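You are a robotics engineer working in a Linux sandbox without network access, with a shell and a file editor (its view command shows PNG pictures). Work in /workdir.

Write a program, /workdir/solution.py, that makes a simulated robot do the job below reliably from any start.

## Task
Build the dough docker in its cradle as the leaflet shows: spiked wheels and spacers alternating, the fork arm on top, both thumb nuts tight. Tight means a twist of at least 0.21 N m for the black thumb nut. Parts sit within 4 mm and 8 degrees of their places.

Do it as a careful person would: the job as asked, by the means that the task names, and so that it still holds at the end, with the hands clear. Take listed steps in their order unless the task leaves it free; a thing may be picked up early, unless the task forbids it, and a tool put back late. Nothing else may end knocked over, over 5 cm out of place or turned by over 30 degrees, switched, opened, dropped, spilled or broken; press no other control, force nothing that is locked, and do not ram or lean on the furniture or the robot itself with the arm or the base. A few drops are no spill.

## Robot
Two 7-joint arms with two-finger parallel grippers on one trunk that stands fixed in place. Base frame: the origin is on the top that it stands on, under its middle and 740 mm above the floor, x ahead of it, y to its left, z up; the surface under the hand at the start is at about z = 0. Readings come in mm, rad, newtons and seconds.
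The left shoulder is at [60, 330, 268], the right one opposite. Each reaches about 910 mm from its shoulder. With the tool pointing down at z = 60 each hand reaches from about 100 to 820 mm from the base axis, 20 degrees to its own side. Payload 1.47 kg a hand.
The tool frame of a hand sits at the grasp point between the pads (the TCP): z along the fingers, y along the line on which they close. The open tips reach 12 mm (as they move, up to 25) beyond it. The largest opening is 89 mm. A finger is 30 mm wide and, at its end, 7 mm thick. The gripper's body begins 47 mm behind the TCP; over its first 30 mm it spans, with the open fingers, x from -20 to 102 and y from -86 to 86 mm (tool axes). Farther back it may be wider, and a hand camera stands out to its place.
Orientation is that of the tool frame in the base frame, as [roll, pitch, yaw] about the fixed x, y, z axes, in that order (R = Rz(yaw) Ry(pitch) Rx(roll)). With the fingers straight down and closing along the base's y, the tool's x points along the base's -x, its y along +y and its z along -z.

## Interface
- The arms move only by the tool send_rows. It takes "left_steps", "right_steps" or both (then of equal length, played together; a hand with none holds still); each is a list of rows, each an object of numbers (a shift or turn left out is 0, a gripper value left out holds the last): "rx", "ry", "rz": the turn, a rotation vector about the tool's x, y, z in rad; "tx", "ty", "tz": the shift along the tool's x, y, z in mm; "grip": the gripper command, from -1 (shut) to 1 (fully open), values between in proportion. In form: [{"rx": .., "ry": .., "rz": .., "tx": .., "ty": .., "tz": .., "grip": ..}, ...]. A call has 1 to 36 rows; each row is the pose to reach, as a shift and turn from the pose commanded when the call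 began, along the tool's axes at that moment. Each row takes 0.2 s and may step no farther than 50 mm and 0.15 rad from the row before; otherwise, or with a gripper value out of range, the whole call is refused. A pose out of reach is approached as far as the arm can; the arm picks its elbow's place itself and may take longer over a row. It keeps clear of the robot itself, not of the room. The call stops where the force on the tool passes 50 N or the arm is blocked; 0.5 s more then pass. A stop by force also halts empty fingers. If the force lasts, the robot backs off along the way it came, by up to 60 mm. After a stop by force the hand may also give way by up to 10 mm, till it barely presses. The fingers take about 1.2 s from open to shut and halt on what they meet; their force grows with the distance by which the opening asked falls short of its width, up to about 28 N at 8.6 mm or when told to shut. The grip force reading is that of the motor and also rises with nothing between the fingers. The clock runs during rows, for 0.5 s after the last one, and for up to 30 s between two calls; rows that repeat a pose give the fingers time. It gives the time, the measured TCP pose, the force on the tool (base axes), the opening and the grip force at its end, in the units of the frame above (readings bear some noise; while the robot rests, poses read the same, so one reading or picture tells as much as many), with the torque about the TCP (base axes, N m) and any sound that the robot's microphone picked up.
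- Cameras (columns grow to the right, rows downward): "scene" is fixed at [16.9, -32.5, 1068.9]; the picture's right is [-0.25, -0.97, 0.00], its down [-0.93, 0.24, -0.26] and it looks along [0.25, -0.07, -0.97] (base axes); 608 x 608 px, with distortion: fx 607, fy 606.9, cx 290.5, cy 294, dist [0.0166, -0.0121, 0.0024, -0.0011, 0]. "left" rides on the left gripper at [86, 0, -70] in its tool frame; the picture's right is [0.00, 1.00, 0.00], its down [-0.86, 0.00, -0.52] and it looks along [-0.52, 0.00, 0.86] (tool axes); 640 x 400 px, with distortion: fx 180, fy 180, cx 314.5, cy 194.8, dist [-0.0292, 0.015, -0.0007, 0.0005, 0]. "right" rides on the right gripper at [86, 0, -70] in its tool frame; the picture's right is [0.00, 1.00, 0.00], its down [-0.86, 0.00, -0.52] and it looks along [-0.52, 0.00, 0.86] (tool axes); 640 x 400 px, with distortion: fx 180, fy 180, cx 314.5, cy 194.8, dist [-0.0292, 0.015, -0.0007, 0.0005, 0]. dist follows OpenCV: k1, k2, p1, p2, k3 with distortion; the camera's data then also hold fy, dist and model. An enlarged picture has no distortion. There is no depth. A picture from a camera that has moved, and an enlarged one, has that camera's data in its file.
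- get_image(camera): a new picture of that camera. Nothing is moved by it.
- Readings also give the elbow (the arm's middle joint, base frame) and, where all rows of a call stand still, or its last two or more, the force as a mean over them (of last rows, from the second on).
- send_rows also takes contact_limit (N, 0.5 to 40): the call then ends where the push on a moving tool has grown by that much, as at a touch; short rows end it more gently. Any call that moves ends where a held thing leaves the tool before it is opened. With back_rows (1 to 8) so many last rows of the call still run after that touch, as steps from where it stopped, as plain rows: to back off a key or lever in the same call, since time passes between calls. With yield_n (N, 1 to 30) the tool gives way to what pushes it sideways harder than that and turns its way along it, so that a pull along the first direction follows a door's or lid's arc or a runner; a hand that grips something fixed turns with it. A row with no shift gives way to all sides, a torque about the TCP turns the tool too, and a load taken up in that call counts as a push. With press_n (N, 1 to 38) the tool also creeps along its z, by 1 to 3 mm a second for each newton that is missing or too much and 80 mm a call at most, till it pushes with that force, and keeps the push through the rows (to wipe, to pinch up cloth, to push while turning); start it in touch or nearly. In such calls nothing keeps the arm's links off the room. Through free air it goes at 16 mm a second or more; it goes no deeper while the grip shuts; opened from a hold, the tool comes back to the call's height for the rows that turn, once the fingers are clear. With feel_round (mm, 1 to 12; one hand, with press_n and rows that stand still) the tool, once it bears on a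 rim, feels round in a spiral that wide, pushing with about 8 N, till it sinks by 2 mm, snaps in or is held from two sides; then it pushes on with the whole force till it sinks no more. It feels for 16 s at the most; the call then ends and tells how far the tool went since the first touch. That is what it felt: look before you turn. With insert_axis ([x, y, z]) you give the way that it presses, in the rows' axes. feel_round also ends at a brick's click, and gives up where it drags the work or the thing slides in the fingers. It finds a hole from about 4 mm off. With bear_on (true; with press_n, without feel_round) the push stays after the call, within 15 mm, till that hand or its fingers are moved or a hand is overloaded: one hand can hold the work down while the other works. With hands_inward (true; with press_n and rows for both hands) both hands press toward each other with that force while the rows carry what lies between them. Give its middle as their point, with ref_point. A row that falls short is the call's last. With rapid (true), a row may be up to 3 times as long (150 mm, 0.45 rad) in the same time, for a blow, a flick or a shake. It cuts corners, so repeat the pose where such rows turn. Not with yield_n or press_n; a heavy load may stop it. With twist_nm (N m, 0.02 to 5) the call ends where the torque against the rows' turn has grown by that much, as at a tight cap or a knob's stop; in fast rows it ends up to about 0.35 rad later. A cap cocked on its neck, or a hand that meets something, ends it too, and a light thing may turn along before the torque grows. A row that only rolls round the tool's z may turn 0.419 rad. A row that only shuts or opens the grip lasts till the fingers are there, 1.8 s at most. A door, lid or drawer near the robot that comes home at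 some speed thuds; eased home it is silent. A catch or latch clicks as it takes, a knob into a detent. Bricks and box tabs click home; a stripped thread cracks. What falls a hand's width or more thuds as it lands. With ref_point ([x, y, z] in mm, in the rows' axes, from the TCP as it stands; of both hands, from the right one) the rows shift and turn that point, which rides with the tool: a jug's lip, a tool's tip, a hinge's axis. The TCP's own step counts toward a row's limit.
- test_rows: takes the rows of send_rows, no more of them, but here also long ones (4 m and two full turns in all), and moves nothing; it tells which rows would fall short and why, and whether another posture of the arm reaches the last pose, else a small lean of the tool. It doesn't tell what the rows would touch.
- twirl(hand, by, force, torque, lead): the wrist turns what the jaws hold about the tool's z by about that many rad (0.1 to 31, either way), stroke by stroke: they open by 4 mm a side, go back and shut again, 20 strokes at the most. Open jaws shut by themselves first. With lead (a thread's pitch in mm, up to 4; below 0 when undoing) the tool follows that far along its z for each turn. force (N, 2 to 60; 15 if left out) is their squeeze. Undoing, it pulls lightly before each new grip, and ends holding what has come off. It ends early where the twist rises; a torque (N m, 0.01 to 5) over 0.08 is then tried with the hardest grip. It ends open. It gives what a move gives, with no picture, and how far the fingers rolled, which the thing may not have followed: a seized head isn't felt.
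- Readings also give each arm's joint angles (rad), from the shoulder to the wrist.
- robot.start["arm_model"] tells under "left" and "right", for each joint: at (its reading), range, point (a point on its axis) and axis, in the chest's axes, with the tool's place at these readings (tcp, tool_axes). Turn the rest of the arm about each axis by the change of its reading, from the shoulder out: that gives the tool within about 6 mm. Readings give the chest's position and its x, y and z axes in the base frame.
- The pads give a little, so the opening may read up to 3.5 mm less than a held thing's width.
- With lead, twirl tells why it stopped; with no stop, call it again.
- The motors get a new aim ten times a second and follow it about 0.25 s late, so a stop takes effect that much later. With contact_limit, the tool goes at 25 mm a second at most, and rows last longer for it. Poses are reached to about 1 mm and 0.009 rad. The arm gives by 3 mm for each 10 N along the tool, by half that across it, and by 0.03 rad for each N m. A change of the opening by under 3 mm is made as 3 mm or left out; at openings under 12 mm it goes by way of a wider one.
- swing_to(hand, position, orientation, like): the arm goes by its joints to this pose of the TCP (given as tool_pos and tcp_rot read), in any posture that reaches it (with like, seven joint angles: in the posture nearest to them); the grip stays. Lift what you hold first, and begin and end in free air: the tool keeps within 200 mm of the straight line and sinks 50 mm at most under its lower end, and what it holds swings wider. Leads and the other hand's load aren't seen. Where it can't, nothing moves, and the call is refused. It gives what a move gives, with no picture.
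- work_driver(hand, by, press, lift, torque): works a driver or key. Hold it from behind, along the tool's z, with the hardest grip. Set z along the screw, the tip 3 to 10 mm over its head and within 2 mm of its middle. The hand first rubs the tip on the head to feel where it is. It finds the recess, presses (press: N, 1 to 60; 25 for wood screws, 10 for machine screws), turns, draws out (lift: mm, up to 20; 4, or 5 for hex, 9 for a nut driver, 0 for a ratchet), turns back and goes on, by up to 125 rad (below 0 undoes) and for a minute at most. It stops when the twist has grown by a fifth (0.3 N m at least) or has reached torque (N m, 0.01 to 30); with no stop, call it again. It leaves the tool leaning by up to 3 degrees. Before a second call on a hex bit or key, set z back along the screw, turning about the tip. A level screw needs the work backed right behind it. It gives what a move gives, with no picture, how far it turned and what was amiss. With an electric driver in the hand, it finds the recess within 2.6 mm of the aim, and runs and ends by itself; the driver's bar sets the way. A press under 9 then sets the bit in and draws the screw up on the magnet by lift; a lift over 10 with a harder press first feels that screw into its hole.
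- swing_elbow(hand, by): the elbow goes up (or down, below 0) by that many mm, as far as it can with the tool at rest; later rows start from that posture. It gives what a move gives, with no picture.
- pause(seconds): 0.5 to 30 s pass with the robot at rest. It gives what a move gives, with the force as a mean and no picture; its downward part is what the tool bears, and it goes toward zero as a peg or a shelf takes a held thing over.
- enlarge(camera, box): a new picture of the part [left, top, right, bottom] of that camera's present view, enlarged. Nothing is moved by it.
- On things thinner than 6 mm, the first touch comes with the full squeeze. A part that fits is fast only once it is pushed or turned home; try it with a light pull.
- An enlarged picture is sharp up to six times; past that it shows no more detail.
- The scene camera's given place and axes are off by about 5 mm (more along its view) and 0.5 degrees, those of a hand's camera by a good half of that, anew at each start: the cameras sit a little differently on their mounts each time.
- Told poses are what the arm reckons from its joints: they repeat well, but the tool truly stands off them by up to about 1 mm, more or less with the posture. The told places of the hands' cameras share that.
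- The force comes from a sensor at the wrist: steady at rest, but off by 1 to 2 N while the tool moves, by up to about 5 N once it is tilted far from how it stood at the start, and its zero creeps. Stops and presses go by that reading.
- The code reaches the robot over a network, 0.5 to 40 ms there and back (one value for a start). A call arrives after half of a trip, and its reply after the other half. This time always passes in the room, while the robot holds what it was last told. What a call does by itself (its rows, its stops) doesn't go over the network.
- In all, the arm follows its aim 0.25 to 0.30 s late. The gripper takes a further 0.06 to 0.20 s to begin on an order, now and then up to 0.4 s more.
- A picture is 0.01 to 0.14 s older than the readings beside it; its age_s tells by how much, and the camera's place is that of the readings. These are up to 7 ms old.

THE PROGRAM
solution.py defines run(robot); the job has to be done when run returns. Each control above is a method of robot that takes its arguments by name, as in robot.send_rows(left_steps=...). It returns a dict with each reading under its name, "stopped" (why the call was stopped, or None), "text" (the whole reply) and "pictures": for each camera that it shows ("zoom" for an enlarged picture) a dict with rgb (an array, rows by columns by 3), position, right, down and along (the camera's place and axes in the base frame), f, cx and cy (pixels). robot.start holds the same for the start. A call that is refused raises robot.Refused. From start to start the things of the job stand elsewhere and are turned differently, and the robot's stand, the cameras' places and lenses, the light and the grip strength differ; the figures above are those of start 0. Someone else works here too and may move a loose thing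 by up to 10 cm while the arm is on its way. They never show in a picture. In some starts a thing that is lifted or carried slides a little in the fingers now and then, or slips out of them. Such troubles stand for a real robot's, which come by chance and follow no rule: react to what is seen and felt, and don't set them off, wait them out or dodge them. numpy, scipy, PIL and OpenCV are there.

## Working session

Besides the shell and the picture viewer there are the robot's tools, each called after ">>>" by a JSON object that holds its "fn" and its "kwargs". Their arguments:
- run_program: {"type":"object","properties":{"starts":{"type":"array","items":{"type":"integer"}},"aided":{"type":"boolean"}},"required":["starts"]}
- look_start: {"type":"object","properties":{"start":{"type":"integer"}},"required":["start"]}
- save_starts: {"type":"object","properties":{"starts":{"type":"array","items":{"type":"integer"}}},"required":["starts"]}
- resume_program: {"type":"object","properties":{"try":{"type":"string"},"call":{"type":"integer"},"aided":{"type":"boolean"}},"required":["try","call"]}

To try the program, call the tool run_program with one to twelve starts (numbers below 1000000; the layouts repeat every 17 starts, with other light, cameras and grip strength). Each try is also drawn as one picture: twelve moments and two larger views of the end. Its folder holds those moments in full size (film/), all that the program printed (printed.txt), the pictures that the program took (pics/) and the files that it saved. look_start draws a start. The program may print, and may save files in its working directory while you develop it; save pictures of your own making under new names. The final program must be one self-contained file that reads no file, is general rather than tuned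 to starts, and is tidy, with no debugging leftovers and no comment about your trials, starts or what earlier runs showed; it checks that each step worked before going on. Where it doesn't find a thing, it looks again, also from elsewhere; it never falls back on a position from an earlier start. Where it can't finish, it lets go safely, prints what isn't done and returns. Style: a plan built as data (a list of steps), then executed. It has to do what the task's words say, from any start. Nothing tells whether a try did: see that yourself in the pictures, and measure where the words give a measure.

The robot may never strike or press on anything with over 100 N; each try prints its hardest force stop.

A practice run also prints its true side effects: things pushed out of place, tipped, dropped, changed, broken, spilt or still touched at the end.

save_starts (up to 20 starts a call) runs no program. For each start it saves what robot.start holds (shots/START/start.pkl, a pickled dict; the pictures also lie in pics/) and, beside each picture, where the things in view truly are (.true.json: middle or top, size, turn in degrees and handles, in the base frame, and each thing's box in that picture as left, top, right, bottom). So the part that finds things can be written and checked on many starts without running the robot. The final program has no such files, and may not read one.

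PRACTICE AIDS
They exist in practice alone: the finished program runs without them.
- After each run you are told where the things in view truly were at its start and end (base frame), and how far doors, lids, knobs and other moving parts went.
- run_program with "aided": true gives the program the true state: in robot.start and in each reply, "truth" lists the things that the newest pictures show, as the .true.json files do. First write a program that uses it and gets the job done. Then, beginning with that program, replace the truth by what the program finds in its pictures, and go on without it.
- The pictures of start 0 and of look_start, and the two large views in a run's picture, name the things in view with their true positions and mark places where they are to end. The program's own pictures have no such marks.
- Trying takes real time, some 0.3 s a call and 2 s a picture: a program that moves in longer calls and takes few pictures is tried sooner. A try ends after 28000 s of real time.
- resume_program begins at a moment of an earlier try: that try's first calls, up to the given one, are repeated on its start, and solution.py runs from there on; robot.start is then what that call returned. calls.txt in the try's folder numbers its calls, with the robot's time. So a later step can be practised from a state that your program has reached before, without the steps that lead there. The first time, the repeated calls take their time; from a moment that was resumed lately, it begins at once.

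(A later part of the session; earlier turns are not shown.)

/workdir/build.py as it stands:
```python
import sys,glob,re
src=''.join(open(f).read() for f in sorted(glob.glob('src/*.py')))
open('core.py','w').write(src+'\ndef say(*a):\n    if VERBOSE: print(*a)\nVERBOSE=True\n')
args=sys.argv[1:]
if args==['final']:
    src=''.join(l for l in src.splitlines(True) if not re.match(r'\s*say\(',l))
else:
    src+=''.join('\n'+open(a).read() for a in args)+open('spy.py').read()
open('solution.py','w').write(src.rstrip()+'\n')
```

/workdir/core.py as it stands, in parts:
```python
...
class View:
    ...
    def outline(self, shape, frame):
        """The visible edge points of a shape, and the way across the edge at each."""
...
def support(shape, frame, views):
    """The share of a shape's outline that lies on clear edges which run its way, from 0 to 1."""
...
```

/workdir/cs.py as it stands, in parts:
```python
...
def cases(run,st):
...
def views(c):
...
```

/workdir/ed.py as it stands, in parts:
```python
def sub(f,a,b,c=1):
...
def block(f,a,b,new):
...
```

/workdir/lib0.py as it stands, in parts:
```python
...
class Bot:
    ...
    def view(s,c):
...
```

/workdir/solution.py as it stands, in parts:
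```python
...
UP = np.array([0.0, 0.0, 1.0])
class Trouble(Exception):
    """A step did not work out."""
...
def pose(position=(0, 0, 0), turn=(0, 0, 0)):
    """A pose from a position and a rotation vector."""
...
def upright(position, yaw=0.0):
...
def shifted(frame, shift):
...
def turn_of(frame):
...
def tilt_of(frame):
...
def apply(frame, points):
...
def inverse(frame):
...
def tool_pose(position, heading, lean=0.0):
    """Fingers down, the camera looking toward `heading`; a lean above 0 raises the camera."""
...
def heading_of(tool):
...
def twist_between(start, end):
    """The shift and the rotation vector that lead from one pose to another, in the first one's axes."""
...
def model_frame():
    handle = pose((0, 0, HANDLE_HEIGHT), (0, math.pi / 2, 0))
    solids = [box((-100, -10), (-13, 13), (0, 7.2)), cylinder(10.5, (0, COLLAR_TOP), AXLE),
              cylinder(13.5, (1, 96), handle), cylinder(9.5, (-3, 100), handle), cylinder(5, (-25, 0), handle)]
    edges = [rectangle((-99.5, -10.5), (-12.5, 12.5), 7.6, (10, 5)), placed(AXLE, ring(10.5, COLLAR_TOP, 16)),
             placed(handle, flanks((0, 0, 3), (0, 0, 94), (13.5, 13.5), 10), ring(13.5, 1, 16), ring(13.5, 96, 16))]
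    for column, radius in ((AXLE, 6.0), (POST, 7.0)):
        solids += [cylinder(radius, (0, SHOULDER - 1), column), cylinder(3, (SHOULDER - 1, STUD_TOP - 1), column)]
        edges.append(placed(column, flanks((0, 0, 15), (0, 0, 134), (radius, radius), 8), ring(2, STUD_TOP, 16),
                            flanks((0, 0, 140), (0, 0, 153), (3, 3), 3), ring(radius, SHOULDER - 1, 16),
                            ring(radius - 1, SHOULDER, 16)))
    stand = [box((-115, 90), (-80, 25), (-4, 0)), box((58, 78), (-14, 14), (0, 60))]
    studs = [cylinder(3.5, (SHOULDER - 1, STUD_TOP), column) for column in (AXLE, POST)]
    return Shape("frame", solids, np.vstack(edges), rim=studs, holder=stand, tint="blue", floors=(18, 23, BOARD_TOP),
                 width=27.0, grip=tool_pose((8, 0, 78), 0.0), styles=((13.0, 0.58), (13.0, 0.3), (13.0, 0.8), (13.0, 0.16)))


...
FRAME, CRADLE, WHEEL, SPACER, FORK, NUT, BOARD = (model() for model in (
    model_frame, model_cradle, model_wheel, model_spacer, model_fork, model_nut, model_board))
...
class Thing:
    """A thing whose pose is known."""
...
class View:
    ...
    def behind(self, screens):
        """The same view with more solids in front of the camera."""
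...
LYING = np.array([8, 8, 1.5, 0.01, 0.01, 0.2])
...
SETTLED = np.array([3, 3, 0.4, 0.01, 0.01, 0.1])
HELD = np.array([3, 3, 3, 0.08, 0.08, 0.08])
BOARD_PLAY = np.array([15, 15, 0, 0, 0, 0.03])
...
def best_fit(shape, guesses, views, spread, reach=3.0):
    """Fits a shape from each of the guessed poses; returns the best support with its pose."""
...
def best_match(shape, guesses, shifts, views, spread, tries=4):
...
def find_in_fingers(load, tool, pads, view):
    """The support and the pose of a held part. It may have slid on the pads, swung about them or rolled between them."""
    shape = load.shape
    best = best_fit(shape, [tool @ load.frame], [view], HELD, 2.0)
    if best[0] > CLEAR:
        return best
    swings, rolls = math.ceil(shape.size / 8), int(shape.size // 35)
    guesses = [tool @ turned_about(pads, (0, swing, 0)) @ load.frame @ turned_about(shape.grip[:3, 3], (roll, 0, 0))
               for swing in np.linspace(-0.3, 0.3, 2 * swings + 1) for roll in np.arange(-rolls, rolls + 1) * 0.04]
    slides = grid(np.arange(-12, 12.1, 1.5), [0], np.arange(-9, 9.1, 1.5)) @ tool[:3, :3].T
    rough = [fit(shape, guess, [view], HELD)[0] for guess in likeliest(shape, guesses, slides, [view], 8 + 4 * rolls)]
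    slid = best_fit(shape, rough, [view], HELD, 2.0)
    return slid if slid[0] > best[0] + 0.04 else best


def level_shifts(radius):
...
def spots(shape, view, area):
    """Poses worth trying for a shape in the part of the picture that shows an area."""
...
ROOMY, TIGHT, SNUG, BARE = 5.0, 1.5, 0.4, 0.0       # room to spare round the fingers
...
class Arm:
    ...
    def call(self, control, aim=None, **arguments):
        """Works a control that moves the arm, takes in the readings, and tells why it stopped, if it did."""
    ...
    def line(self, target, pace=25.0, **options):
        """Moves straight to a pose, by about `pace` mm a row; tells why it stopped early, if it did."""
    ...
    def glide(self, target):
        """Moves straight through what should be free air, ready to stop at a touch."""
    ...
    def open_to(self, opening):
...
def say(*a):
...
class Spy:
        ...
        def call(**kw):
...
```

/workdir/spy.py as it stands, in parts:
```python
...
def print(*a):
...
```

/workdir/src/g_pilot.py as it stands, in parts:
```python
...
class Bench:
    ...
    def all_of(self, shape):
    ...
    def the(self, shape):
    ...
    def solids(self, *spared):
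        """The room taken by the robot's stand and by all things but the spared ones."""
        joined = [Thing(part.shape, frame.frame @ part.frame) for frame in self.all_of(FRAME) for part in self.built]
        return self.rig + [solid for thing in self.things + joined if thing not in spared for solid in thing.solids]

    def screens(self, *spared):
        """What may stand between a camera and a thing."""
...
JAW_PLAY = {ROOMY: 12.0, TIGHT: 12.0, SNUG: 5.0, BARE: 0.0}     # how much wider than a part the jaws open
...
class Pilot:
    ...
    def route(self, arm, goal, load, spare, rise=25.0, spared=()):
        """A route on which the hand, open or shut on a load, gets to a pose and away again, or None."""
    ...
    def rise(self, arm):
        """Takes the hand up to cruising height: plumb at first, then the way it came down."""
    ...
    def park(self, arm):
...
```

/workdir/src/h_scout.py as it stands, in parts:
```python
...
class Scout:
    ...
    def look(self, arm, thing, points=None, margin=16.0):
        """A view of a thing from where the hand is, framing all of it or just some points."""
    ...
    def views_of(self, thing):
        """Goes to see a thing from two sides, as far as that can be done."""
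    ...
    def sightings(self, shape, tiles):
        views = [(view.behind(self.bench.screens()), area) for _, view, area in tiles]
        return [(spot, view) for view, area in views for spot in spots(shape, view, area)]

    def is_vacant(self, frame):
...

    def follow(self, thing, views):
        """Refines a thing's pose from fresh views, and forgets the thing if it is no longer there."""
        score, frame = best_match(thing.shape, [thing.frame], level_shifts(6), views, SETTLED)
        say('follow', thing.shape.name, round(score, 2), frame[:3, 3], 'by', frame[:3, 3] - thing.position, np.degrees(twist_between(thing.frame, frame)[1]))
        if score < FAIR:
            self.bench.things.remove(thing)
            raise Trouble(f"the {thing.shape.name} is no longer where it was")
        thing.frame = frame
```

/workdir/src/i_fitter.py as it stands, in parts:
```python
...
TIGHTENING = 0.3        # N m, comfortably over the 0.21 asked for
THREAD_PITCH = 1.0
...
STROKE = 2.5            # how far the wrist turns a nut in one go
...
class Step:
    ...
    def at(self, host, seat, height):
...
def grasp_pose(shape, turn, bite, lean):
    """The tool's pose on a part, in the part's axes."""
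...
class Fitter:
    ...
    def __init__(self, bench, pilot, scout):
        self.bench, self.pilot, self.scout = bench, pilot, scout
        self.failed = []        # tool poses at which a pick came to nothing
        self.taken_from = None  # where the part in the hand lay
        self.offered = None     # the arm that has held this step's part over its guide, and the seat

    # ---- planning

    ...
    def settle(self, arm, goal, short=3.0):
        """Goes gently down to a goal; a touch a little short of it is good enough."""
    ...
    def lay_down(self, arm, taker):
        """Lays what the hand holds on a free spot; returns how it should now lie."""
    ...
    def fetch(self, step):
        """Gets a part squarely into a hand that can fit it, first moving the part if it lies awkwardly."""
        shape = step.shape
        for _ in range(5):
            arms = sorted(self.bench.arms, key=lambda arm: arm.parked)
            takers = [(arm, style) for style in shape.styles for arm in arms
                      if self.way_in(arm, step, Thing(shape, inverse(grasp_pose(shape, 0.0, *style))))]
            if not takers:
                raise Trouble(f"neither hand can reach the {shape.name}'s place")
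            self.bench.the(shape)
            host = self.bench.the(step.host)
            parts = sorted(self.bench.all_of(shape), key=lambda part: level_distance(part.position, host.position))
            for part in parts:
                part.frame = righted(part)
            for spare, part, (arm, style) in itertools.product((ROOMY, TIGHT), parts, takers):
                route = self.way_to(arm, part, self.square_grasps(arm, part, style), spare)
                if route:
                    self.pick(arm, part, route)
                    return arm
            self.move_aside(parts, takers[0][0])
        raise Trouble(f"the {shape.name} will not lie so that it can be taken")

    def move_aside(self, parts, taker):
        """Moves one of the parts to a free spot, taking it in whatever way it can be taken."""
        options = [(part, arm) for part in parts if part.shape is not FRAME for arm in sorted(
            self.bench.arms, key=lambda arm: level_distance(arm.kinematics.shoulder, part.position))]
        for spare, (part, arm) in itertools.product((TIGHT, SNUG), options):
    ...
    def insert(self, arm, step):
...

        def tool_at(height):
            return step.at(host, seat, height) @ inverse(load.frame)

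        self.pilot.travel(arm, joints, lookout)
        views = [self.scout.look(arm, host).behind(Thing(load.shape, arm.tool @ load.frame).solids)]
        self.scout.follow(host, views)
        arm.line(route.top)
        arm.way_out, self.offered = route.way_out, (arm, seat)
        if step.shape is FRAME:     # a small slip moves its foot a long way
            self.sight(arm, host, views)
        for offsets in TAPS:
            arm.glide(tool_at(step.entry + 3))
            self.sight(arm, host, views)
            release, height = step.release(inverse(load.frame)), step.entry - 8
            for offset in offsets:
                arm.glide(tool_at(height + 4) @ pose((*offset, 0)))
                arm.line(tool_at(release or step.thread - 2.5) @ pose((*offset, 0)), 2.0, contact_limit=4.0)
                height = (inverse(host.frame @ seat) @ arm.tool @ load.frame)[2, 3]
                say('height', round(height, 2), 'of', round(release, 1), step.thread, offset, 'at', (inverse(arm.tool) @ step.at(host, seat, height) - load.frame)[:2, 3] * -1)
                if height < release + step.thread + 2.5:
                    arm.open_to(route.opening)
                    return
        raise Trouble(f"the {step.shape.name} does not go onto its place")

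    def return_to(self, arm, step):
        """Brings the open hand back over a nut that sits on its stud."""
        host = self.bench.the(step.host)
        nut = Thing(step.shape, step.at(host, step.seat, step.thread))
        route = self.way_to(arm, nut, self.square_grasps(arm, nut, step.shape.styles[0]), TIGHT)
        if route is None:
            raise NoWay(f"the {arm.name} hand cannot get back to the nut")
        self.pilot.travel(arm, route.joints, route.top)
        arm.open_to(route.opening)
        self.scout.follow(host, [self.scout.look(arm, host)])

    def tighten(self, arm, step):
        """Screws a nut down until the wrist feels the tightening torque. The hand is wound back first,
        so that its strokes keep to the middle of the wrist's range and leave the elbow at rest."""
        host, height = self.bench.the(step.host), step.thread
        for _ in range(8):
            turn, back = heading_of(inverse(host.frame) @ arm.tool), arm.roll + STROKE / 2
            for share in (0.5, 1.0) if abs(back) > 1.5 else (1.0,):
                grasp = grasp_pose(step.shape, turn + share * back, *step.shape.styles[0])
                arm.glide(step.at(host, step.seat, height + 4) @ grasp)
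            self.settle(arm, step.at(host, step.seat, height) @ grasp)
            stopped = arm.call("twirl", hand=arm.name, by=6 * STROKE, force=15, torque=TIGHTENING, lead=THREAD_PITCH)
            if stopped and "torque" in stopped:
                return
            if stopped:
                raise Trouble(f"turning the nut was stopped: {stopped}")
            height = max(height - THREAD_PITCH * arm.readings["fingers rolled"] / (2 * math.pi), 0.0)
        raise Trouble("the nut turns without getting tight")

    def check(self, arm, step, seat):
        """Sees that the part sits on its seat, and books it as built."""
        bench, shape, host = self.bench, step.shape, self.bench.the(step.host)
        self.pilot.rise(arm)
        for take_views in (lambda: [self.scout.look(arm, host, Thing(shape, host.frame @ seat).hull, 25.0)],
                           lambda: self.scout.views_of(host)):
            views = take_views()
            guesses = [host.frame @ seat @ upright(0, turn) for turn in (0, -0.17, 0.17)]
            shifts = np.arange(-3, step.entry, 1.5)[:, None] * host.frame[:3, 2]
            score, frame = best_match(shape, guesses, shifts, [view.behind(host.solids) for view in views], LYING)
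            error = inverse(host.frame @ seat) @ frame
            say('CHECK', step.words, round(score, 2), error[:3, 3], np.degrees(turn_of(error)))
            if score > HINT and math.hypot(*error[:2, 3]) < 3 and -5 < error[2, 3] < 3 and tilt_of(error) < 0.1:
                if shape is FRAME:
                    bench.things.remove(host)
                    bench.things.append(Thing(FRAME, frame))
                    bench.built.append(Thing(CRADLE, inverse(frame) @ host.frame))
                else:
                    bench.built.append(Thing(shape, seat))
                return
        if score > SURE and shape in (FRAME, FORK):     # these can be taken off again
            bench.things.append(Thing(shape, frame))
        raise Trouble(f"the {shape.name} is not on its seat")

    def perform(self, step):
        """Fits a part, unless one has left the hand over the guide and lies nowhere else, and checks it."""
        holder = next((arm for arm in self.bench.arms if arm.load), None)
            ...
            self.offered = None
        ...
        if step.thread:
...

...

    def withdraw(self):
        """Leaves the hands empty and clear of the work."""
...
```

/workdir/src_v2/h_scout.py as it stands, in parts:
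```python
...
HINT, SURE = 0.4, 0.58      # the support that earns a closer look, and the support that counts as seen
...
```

View /workdir/v/a.png

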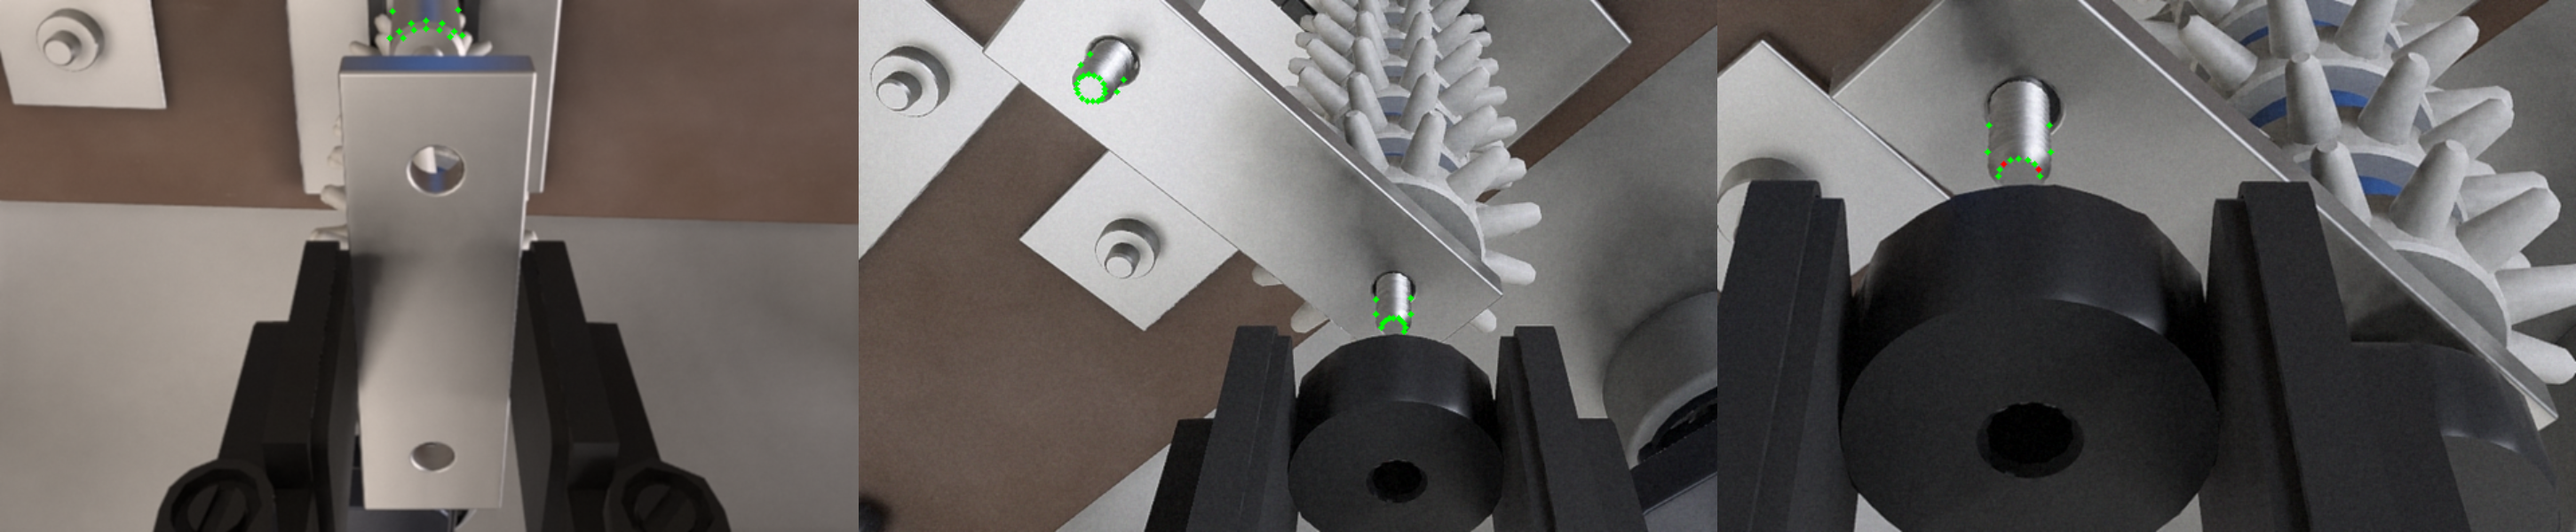

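```bash
cd /workdir && cat t26.out | tail -n +3; cat > t28.py <<'EOF'
from cs import *
import collections
R=collections.defaultdict(list)
for run,st in [(26,43),(26,35),(26,50),(22,17),(22,29),(22,24),(22,23),(22,33)]:
    for c in cases(run,st):
        if c['who']!='follow': continue
        vs=views(c); sh=c['sh']
        fr=[v.outline(sh,c['frame'])[2].mean() for v in vs]
        w=max(range(len(vs))[::-1],key=lambda i:min(fr[i],0.25))
        R[c['shape'],c['up']].append((round(support(sh,c['frame'],[vs[w]]),2),round(fr[w],2),w,len(vs),st,c['n']))
for k,v in R.items(): print(k,len(v),[tuple(map(float,x)) for x in sorted(v)[:6]])
EOF
OMP_NUM_THREADS=1 python3 t28.py; grep -h "^height" runs/026_*/trace.txt runs/022_*/trace.txt | awk '$4=="0.0"{print $5, $2}' | sort -k1,1n -k2,2n | awk '{a[$1]=a[$1]" "$2} END {for (k in a) print k":", a[k]}'
```

```text
29 present fra1 0.81/0.81(0) spi1 0.74/0.75(-0) spa1 0.94/0.95(-0) spi1 0.73/0.73(-0) spa1 0.92/0.95(-1) spi1 0.74/0.74(-1) spa1 0.94/0.95(-1) spi1 0.79/0.79(-0) spa1 0.89/0.90(-0) spi1 0.74/0.72(1) spa1 0.92/0.92(-1) spi1 0.77/0.78(-1) spa1 0.90/0.92(-1) spi1 0.68/0.74(-2) for1 0.85/0.84(1) thu1 0.83/0.83(-2)
   absent spa 0.17/0.20(20) spi 0.27/0.24(3) spa 0.15/0.17(11) spi 0.24/0.28(-3) spa 0.14/0.00(90) spi 0.22/0.28(-3) spa 0.15/0.25(35) spi 0.16/0.27(-3) spa 0.14/0.14(12) spi 0.13/0.25(-2) spa 0.05/0.25(15) spi 0.12/0.25(-2) for 0.35/0.29(-2) thu 0.12/0.22(-0)
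24 present fra1 0.71/0.72(1) spi1 0.78/0.78(-0) spa1 0.89/0.90(-1) spi1 0.71/0.71(2) spa1 0.89/0.91(0) spi1 0.73/0.73(1) spa1 0.84/0.86(-1) spi1 0.71/0.71(0) spa1 0.86/0.87(-1) spi1 0.68/0.68(0) spa1 0.87/0.87(-1) spi1 0.69/0.70(-1) spa1 0.87/0.90(-1) spi1 0.72/0.72(-0) for1 0.78/0.81(-1) thu1 0.83/0.84(-1) thu1 0.79/0.79(-2)
   absent spa 0.15/0.17(17) spi 0.28/0.36(-3) spa 0.15/0.21(18) spi 0.22/0.33(-3) spa 0.14/0.13(9) spi 0.25/0.33(-4) spa 0.16/0.20(14) spi 0.18/0.26(-3) spa 0.15/0.15(3) spi 0.16/0.26(-4) spa 0.09/0.07(33) spi 0.14/0.23(-3) for 0.32/0.33(-3) thu 0.11/0.11(0)
23 present fra1 0.73/0.75(1) spi1 0.75/0.74(1) spa1 0.91/0.92(-1) spi1 0.74/0.72(1) spa1 0.94/0.95(-1) spi1 0.69/0.69(-0) spa1 0.95/0.95(-1) spi1 0.71/0.71(-0) spa1 0.95/0.95(-1) spi1 0.73/0.74(-1) spa1 0.90/0.91(-1) spi1 0.79/0.80(-1) spa1 0.90/0.90(-2) spi1 0.80/0.80(-1) for1 0.88/0.92(-1) thu1 0.84/0.87(-1) thu1 0.84/0.87(-1)
   absent spa 0.20/0.19(19) spi 0.27/0.28(-3) spa 0.21/0.26(18) spi 0.22/0.28(-3) spa 0.18/0.19(8) spi 0.20/0.24(6) spa 0.15/0.32(13) spi 0.18/0.26(-3) spa 0.12/0.26(9) spi 0.16/0.19(-2) spa 0.11/0.11(1) spi 0.16/0.25(-3) for 0.25/0.25(-1) thu 0.07/0.12(15)
33 present fra1 0.75/0.77(1) spi1 0.67/0.69(2) spa1 0.91/0.91(-2) spi1 0.63/0.63(-3) spa1 0.92/0.95(-1) spi1 0.59/0.59(-0) spa1 0.92/0.92(-1) spi1 0.67/0.66(1) spa1 0.87/0.87(-1) spi1 0.71/0.70(1) spa1 0.92/0.89(-2) spi1 0.72/0.73(-0) spa1 0.89/0.71(-4) spi1 0.78/0.78(-1) for1 0.83/0.86(-1) thu1 0.76/0.77(-2)
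   absent spa 0.15/0.11(18) spi 0.25/0.27(-1) spa 0.08/0.12(16) spi 0.23/0.28(-3) spa 0.00/0.09(9) spi 0.16/0.19(-2) spa 0.09/0.13(13) spi 0.26/0.25(43) spa 0.08/0.10(5) spi 0.16/0.19(-3) spa 0.00/0.13(34) spi 0.11/0.18(-3) for 0.28/0.37(-4) thu 0.12/0.07(16)
('frame', 'pick') 16 [(0.69, 0.72, 1.0, 2.0, 17.0, 123.0), (0.7, 0.79, 0.0, 1.0, 17.0, 121.0), (0.72, 0.78, 1.0, 2.0, 29.0, 166.0), (0.73, 0.73, 1.0, 2.0, 35.0, 153.0), (0.74, 0.79, 0.0, 1.0, 24.0, 118.0), (0.74, 0.79, 0.0, 1.0, 43.0, 121.0)]
('cradle', 'insert') 8 [(0.86, 0.6, 0.0, 1.0, 17.0, 130.0), (0.86, 0.63, 0.0, 1.0, 43.0, 130.0), (0.88, 0.58, 0.0, 1.0, 35.0, 160.0), (0.9, 0.65, 0.0, 1.0, 50.0, 128.0), (0.91, 0.51, 0.0, 1.0, 24.0, 128.0), (0.91, 0.56, 0.0, 1.0, 23.0, 162.0)]
('cradle', 'sight') 9 [(0.8, 0.63, 0.0, 2.0, 43.0, 133.0), (0.85, 0.57, 0.0, 2.0, 23.0, 165.0), (0.85, 0.58, 0.0, 2.0, 35.0, 163.0), (0.85, 0.6, 0.0, 2.0, 17.0, 133.0), (0.85, 0.6, 0.0, 2.0, 17.0, 143.0), (0.9, 0.6, 0.0, 2.0, 29.0, 176.0)]
('spiked wheel', 'pick') 108 [(0.64, 1.0, 1.0, 2.0, 35.0, 311.0), (0.68, 1.0, 0.0, 1.0, 17.0, 314.0), (0.68, 1.0, 1.0, 2.0, 50.0, 188.0), (0.69, 1.0, 1.0, 2.0, 50.0, 284.0), (0.7, 1.0, 1.0, 2.0, 33.0, 142.0), (0.71, 1.0, 0.0, 1.0, 29.0, 227.0)]
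('frame', 'insert') 121 [(0.69, 0.23, 0.0, 1.0, 50.0, 1137.0), (0.72, 0.26, 0.0, 1.0, 24.0, 505.0), (0.73, 0.24, 0.0, 1.0, 43.0, 584.0), (0.76, 0.25, 0.0, 1.0, 33.0, 558.0), (0.76, 0.58, 0.0, 1.0, 35.0, 476.0), (0.76, 0.64, 0.0, 1.0, 35.0, 255.0)]
('frame', 'sight') 130 [(0.58, 0.24, 0.0, 2.0, 50.0, 1142.0), (0.69, 0.24, 0.0, 2.0, 33.0, 561.0), (0.72, 0.24, 0.0, 2.0, 43.0, 587.0), (0.72, 0.26, 0.0, 2.0, 24.0, 508.0), (0.74, 0.27, 0.0, 2.0, 35.0, 548.0), (0.75, 0.24, 0.0, 2.0, 50.0, 510.0)]
('spacer', 'pick') 129 [(0.51, 0.69, 1.0, 2.0, 35.0, 375.0), (0.73, 0.63, 1.0, 2.0, 17.0, 433.0), (0.81, 0.69, 1.0, 2.0, 50.0, 308.0), (0.83, 0.69, 1.0, 2.0, 17.0, 337.0), (0.85, 0.69, 1.0, 2.0, 24.0, 312.0), (0.86, 0.69, 1.0, 2.0, 17.0, 175.0)]
('fork arm', 'pick') 14 [(0.85, 1.0, 0.0, 1.0, 29.0, 539.0), (0.86, 1.0, 1.0, 2.0, 29.0, 541.0), (0.87, 1.0, 1.0, 2.0, 43.0, 527.0), (0.88, 1.0, 1.0, 2.0, 23.0, 507.0), (0.89, 1.0, 1.0, 2.0, 24.0, 475.0), (0.89, 1.0, 1.0, 2.0, 33.0, 524.0)]
('thumb nut', 'pick') 39 [(0.17, 0.61, 0.0, 1.0, 35.0, 578.0), (0.4, 0.66, 1.0, 2.0, 50.0, 496.0), (0.49, 0.66, 0.0, 1.0, 50.0, 493.0), (0.6, 0.76, 1.0, 2.0, 24.0, 529.0), (0.67, 0.52, 1.0, 2.0, 35.0, 628.0), (0.7, 0.66, 0.0, 1.0, 24.0, 546.0)]
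('frame', 'return_to') 1 [(0.51, 0.32, 0.0, 1.0, 50.0, 819.0)]
0.0:  -2.57 -1.91 -1.67 -1.53 -1.49 -1.36 -1.35 -1.34 -1.27 -1.19 -1.18 -1.14 -1.11 -1.1 -1.09 -1.08 -1.08 -1.08 -1.05 -1.04 -1.02 -0.99 -0.97 -0.96 -0.93 -0.91 -0.89 -0.88 -0.87 -0.86 -0.84 -0.81 -0.81 -0.8 -0.79 -0.78 -0.75 -0.68 -0.67 -0.66 -0.59 -0.57 -0.47 -0.45 -0.37 -0.31 -0.3 -0.26 -0.21 -0.19 -0.17 0.19 0.25 0.27 0.28 0.29 0.35 0.46 0.54 0.6 0.61 0.63 0.65 0.72 0.84 0.93 1.21 1.24 1.32 2.67 2.67 3.45 3.55 3.65 3.67 7.51 7.82 8.32 8.44 10.53 10.62 10.63 10.72 10.72 10.72 10.73 10.73 11.81 15.59 15.86 15.96 16.06 17.94 18.24 19.83 19.87 19.93 19.97 20.26 20.46 20.56 20.67 20.73 22.62 23.02 30.21 30.57 30.57 30.97 38.98 39.21 39.31 39.39 39.74 39.81 39.84 39.88 43.36 43.56 44.5 45.0 45.11 45.11 45.11 45.13 45.24 47.54 47.84 47.84 47.84 47.94 49.09 49.19 49.29 49.39
5.4:  2.3 4.7 4.74 4.78 4.78 4.83 4.98 5.01 5.05 5.13 5.17 5.2 5.27 5.3 5.33 5.42 6.25 10.08 10.13 10.29 10.39 10.49
```

```bash
cd /workdir && cp -r src src_v6 && cat > e_tmp.py <<'EOF'
from ed import *
block('h','    def follow(self',None,'''    def follow(self, thing, views):
        """Refines a thing's pose from the views, and forgets the thing if it is not in the last that shows it well."""
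        frame = best_match(thing.shape, [thing.frame], level_shifts(6), views, SETTLED)[1]
        witness = max(views[::-1], key=lambda view: min(view.outline(thing.shape, frame)[2].mean(), 0.25))
        say('follow', thing.shape.name, round(support(thing.shape, frame, [witness]), 2), frame[:3, 3], 'by', frame[:3, 3] - thing.position, np.degrees(twist_between(thing.frame, frame)[1]))
        if support(thing.shape, frame, [witness]) < HINT:
            self.bench.things.remove(thing)
            raise Trouble(f"the {thing.shape.name} is no longer where it was")
        thing.frame = frame


''')
sub('h','''        views = [(view.behind(self.bench.screens()), area) for _, view, area in tiles]
        return [(spot, view) for view, area in views for spot in spots(shape, view, area)]
''','''        return [(spot, view.behind(self.bench.screens(Thing(shape, spot)))) for _, view, area in tiles
                for spot in spots(shape, view.behind(self.bench.screens()), area)]
''')
sub('f','''        """The room taken by the robot's stand and by all things but the spared ones."""
        joined = [Thing(part.shape, frame.frame @ part.frame) for frame in self.all_of(FRAME) for part in self.built]
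''','''        """The room taken by the robot's stand and by all things but the spared ones."""
        frames = [thing.frame for thing in (*self.things, *spared) if thing.shape is FRAME][:1]
        joined = [Thing(part.shape, frame @ part.frame) for frame in frames for part in self.built]
''')
block('i','    def check(self','    def perform','''    def find_on_guide(self, step, seat, views):
        """The support and the pose of a part that should sit on its seat, but may be caught above it."""
        shape, host = step.shape, self.bench.the(step.host)
        views = [view.behind(host.solids) for view in views]
        guesses = [host.frame @ seat @ upright(0, turn) for turn in ((0, -0.17, 0.17) if shape is WHEEL else (0,))]
        seated = best_fit(shape, guesses, views, SEATED, 2.0)
        caught = best_match(shape, guesses, np.arange(-3, step.entry, 1.5)[:, None] * host.frame[:3, 2], views, LYING)
        return caught if caught[0] > seated[0] + 0.08 else seated

    def check(self, arm, step, seat):
        """Sees that the part sits on its seat, and books it as built."""
        bench, shape, host = self.bench, step.shape, self.bench.the(step.host)
        self.pilot.rise(arm)
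        for take_views in (lambda: [self.scout.look(arm, host, Thing(shape, host.frame @ seat).hull, 25.0)],
                           lambda: self.scout.views_of(host)):
            score, frame = self.find_on_guide(step, seat, take_views())
            error = inverse(host.frame @ seat) @ frame
            say('CHECK', step.words, round(score, 2), error[:3, 3], np.degrees(turn_of(error)))
            if score > HINT and math.hypot(*error[:2, 3]) < 3 and -5 < error[2, 3] < 3 and tilt_of(error) < 0.1:
                if shape is FRAME:
                    bench.things.remove(host)
                    bench.things.append(Thing(FRAME, frame))
                    bench.built.append(Thing(CRADLE, inverse(frame) @ host.frame))
                else:
                    bench.built.append(Thing(shape, seat))
                return
        if score > SURE and shape in (FRAME, FORK):     # these can be taken off again
            bench.things.append(Thing(shape, frame))
        raise Trouble(f"the {shape.name} is not on its seat")

''')
sub('e','HELD = np','SEATED = np.array([1.5, 1.5, 0.4, 0.01, 0.01, 0.1])\nHELD = np')
sub('i','''        self.offered = None     # the arm that has held this step's part over its guide, and the seat
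''','''        self.offered = None     # the arm that has held this step's part over its guide, and the seat
        self.unscrewed = 0.0    # how far this step's nut still has to go down
''')
sub('i','''        arm.way_out, self.offered = route.way_out, (arm, seat)
''','''        arm.way_out, self.offered, self.unscrewed = route.way_out, (arm, seat), step.thread
''')
sub('i','''                arm.line(tool_at(release or step.thread - 2.5) @ pose((*offset, 0)), 2.0, contact_limit=4.0)
''','''                touched = arm.line(tool_at(release or step.thread - 3) @ pose((*offset, 0)), 2.0, contact_limit=4.0)
''')
sub('i','''                if height < release + step.thread + 2.5:
''','''                if step.thread and not touched:
                    raise Trouble("the nut does not come to rest on the stud")
                if height < release + step.thread + 2.5:
''')
sub('i','nut = Thing(step.shape, step.at(host, step.seat, step.thread))','nut = Thing(step.shape, step.at(host, step.seat, self.unscrewed))')
block('i','        host, height = self.bench.the(step.host), step.thread','    def find_on_guide','''        host = self.bench.the(step.host)
        for _ in range(8):
            turn, back = heading_of(inverse(host.frame) @ arm.tool), arm.roll + STROKE / 2
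            for share in (0.5, 1.0) if abs(back) > 1.5 else (1.0,):
                grasp = grasp_pose(step.shape, turn + share * back, *step.shape.styles[0])
                arm.glide(step.at(host, step.seat, self.unscrewed + 4) @ grasp)
            self.settle(arm, step.at(host, step.seat, self.unscrewed) @ grasp)
            stopped = arm.call("twirl", hand=arm.name, by=6 * STROKE, force=15, torque=TIGHTENING, lead=THREAD_PITCH)
            self.unscrewed = max(self.unscrewed - THREAD_PITCH * arm.readings["fingers rolled"] / (2 * math.pi), 0.0)
            if stopped and "torque" in stopped and self.unscrewed < step.thread / 3:
                return
            if stopped:
                raise Trouble(f"the nut stopped turning before it was down: {stopped}")
        raise Trouble("the nut turns without getting tight")

''')
block('i','    def withdraw',None,'''    def let_go(self, arm):
        """Lays what the hand holds on a free spot, or else lowers it until something bears it."""
        with contextlib.suppress(Trouble):
            self.lay_down(arm, arm)
        if arm.load:
            arm.line(shifted(arm.aim, -apply(arm.aim, arm.cloud)[:, 2].min() * UP), 5.0, contact_limit=4.0)
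            arm.open_to(arm.opening + JAW_PLAY[TIGHT])

    def withdraw(self):
        """Leaves the hands empty and clear of the work."""
        for arm in sorted(self.bench.arms, key=lambda arm: arm.parked) if self.scout.surveyed else ():
            try:
                if arm.load:
                    self.let_go(arm)
                self.pilot.park(arm)
            except Trouble as trouble:
                print(f"Trouble in withdrawing: {trouble}.")


''')
sub('c','''                 width=27.0, grip=tool_pose((8, 0, 78), 0.0), styles=((13.0, 0.58), (13.0, 0.3), (13.0, 0.8), (13.0, 0.16)))''','''                 width=27.0, grip=tool_pose((8, 0, 78), 0.0),
                 styles=((13.0, 0.58), (13.0, 0.3), (13.0, 0.8), (13.0, 0.16)))''')
sub('e','"""The support and the pose of a held part. It may have slid on the pads, swung about them or rolled between them."""','"""The support and the pose of a held part, which may have slid, swung or rolled between the pads."""')
EOF
python3 e_tmp.py && python3 build.py && python3 -m pyflakes solution.py 2>/dev/null | head; python3 -c "import core"; awk 'length>120 && !/^ *say\(/ {print FILENAME": "FNR}' src/*.py; grep -h "fingers rolled" runs/026_start43/trace.txt | sed 's/.*fingers rolled/fingers rolled/'; tail -c 200 src/g_pilot.py | cat -A | tail -4; head -3 src/h_scout.py; head -3 src/i_fitter.py;  head -3 src/j_plan.py
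```

```text
src/c_parts.py: 61
src/e_fit.py: 104
fingers rolled: 14.992 strokes: 6
fingers rolled: 14.992 strokes: 6
fingers rolled: 8.081 strokes: 5 stopped: the twist at the wrist rose to the torque asked for
fingers rolled: 14.992 strokes: 6
fingers rolled: 14.992 strokes: 6
fingers rolled: 8.186 strokes: 5 stopped: the twist at the wrist rose to the torque asked for
                        return arm$
        return None$
$
$
# ---------------------------------------------------------------- finding things

KINDS = (CRADLE, FRAME, WHEEL, SPACER, FORK, NUT)
# ---------------------------------------------------------------- handling the parts

ATTEMPTS = 12
# ---------------------------------------------------------------- the job

def make_plan():Traceback (most recent call last):
  File "/workdir/e_tmp.py", line 19, in <module>
    sub('f','''        """The room taken by the robot's stand and by all things but the spared ones."""
    ~~~^^^^^^^^^^^^^^^^^^^^^^^^^^^^^^^^^^^^^^^^^^^^^^^^^^^^^^^^^^^^^^^^^^^^^^^^^^^^^^^^^^^^^^^^^^^^^^^^
            joined = [Thing(part.shape, frame.frame @ part.frame) for frame in self.all_of(FRAME) for part in self.built]
            ^^^^^^^^^^^^^^^^^^^^^^^^^^^^^^^^^^^^^^^^^^^^^^^^^^^^^^^^^^^^^^^^^^^^^^^^^^^^^^^^^^^^^^^^^^^^^^^^^^^^^^^^^^^^^
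    ...<2 lines>...
            joined = [Thing(part.shape, frame @ part.frame) for frame in frames for part in self.built]
            ^^^^^^^^^^^^^^^^^^^^^^^^^^^^^^^^^^^^^^^^^^^^^^^^^^^^^^^^^^^^^^^^^^^^^^^^^^^^^^^^^^^^^^^^^^^
    ''')
    ^^^^
  File "/workdir/ed.py", line 3, in sub
    s=open(f).read(); assert a in s,(f,a); open(f,'w').write(s.replace(a,b,c))
                             ^^^^^^
AssertionError: ('src/f_arm.py', '        """The room taken by the robot\'s stand and by all things but the spared ones."""\n        joined = [Thing(part.shape, frame.frame @ part.frame) for frame in self.all_of(FRAME) for part in self.built]\n')
```

```bash
cd /workdir && cp src_v6/*.py src/ && sed -i "s/^sub('f','''        \"\"\"The room taken/sub('g','''        \"\"\"The room taken/" e_tmp.py && python3 e_tmp.py && python3 build.py && python3 -c "import core"; awk 'length>120 && !/^ *say\(/ {print FILENAME": "FNR}' src/*.py; diff <(cat src_v6/*.py) <(cat src/*.py) | grep -c '^[<>]'; grep -n -B3 -A3 '^# ------' solution.py | grep -c '^[0-9]*-$'; cat t12.py | head -40
```

```text
67
34
# offline planning check with true poses
from d2 import *
import sys,time
class R:
    Refused=KeyError
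    def __init__(s,st): s.start=st
names={'docker cradle':CRADLE,'docker frame':FRAME,'spiked wheel':WHEEL,'spacer':SPACER,'fork arm':FORK}
def world(i):
    st=start(i); r=R(st); rd=dict(st)
    bench=Bench(st,[Arm(r,rd,n) for n in ('right','left')]); pilot=Pilot(bench); f=Fitter(bench,pilot,None)
    bench.board=upright(F(i)*(1,1,0)+(-115,293,14)); pilot.choose_parking()
    for t in truth(i):
        sh=names.get(t['name']) or (NUT if 'nut' in t['name'] else None)
        if sh is None: continue
        P=upright(t['centre'],math.radians(t.get('yaw') or 0))
        if sh is CRADLE: P=P@pose((-34.8,0,-32.5))
        if sh is FRAME: P=P@pose((0,0,-77.3))
        if t.get('tilt',0)>5: P=pose(t['centre'],(0,-math.radians(t['tilt']),0))
        bench.add(Thing(sh,P))
    return bench,pilot,f
if __name__=='__main__':
  for i in map(int,sys.argv[1:]) if sys.argv[1:] else range(17):
    t0=time.time(); bench,pilot,f=world(i); plan=make_plan(); out=[]
    print(i,'park',[round(a.parking[0],1) for a in bench.arms],'cradle',bench.the(CRADLE).position.round(),round(math.degrees(yaw_of(bench.the(CRADLE).frame))),{s.name:bench.missing(s) for s in KINDS if bench.missing(s)})
    for step in plan:
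        sh=step.shape
        takers=[(a,st) for st in sh.styles for a in bench.arms if f.way_in(a,step,Thing(sh,inverse(grasp_pose(sh,0,*st))))]
        parts=bench.all_of(sh); s=''.join(sorted({a.name[0] for a,_ in takers})) or 'NONE'
        got=None
        for spare,part,(arm,st) in itertools.product((ROOMY,TIGHT),parts,takers):
            part.frame=righted(part)
            if f.way_to(arm,part,f.square_grasps(arm,part,st),spare): got=part; s+=':'+arm.name[0].upper()+('' if spare==ROOMY else 't')+(str(st) if st!=sh.styles[0] else ''); break
        if not got and parts:
            got=parts[0]; a,h,g=next(((a,h,g) for g,sp in ((f.leaning_grasps,TIGHT),(f.leaning_grasps,SNUG)) for a in sorted(bench.arms,key=lambda a:level_distance(a.kinematics.shoulder,got.position)) for h in [f.way_to(a,got,g(a,got,sp),sp)] if h),(None,None,None)); s+=':'+(a.name[0]+g.__name__[0].upper()+'%.0f%s'%(math.degrees(math.asin(h.goal[2,0])),h.load.frame[:3,3].round(1))+('' if f.way_down(a,h.load,takers[0][0]) else 'NOLAY') if h else 'NOHOLD')
        if got: bench.things.remove(got)
        if sh is FRAME:
            c=bench.the(CRADLE); bench.things.remove(c); bench.things.append(Thing(FRAME,c.frame@SEAT)); bench.built.append(Thing(CRADLE,inverse(SEAT)))
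        else: bench.built.append(Thing(sh,step.seat))
        out.append(s)
    print('   ',' | '.join(out),'%.0fs'%(time.time()-t0),flush=True)
```

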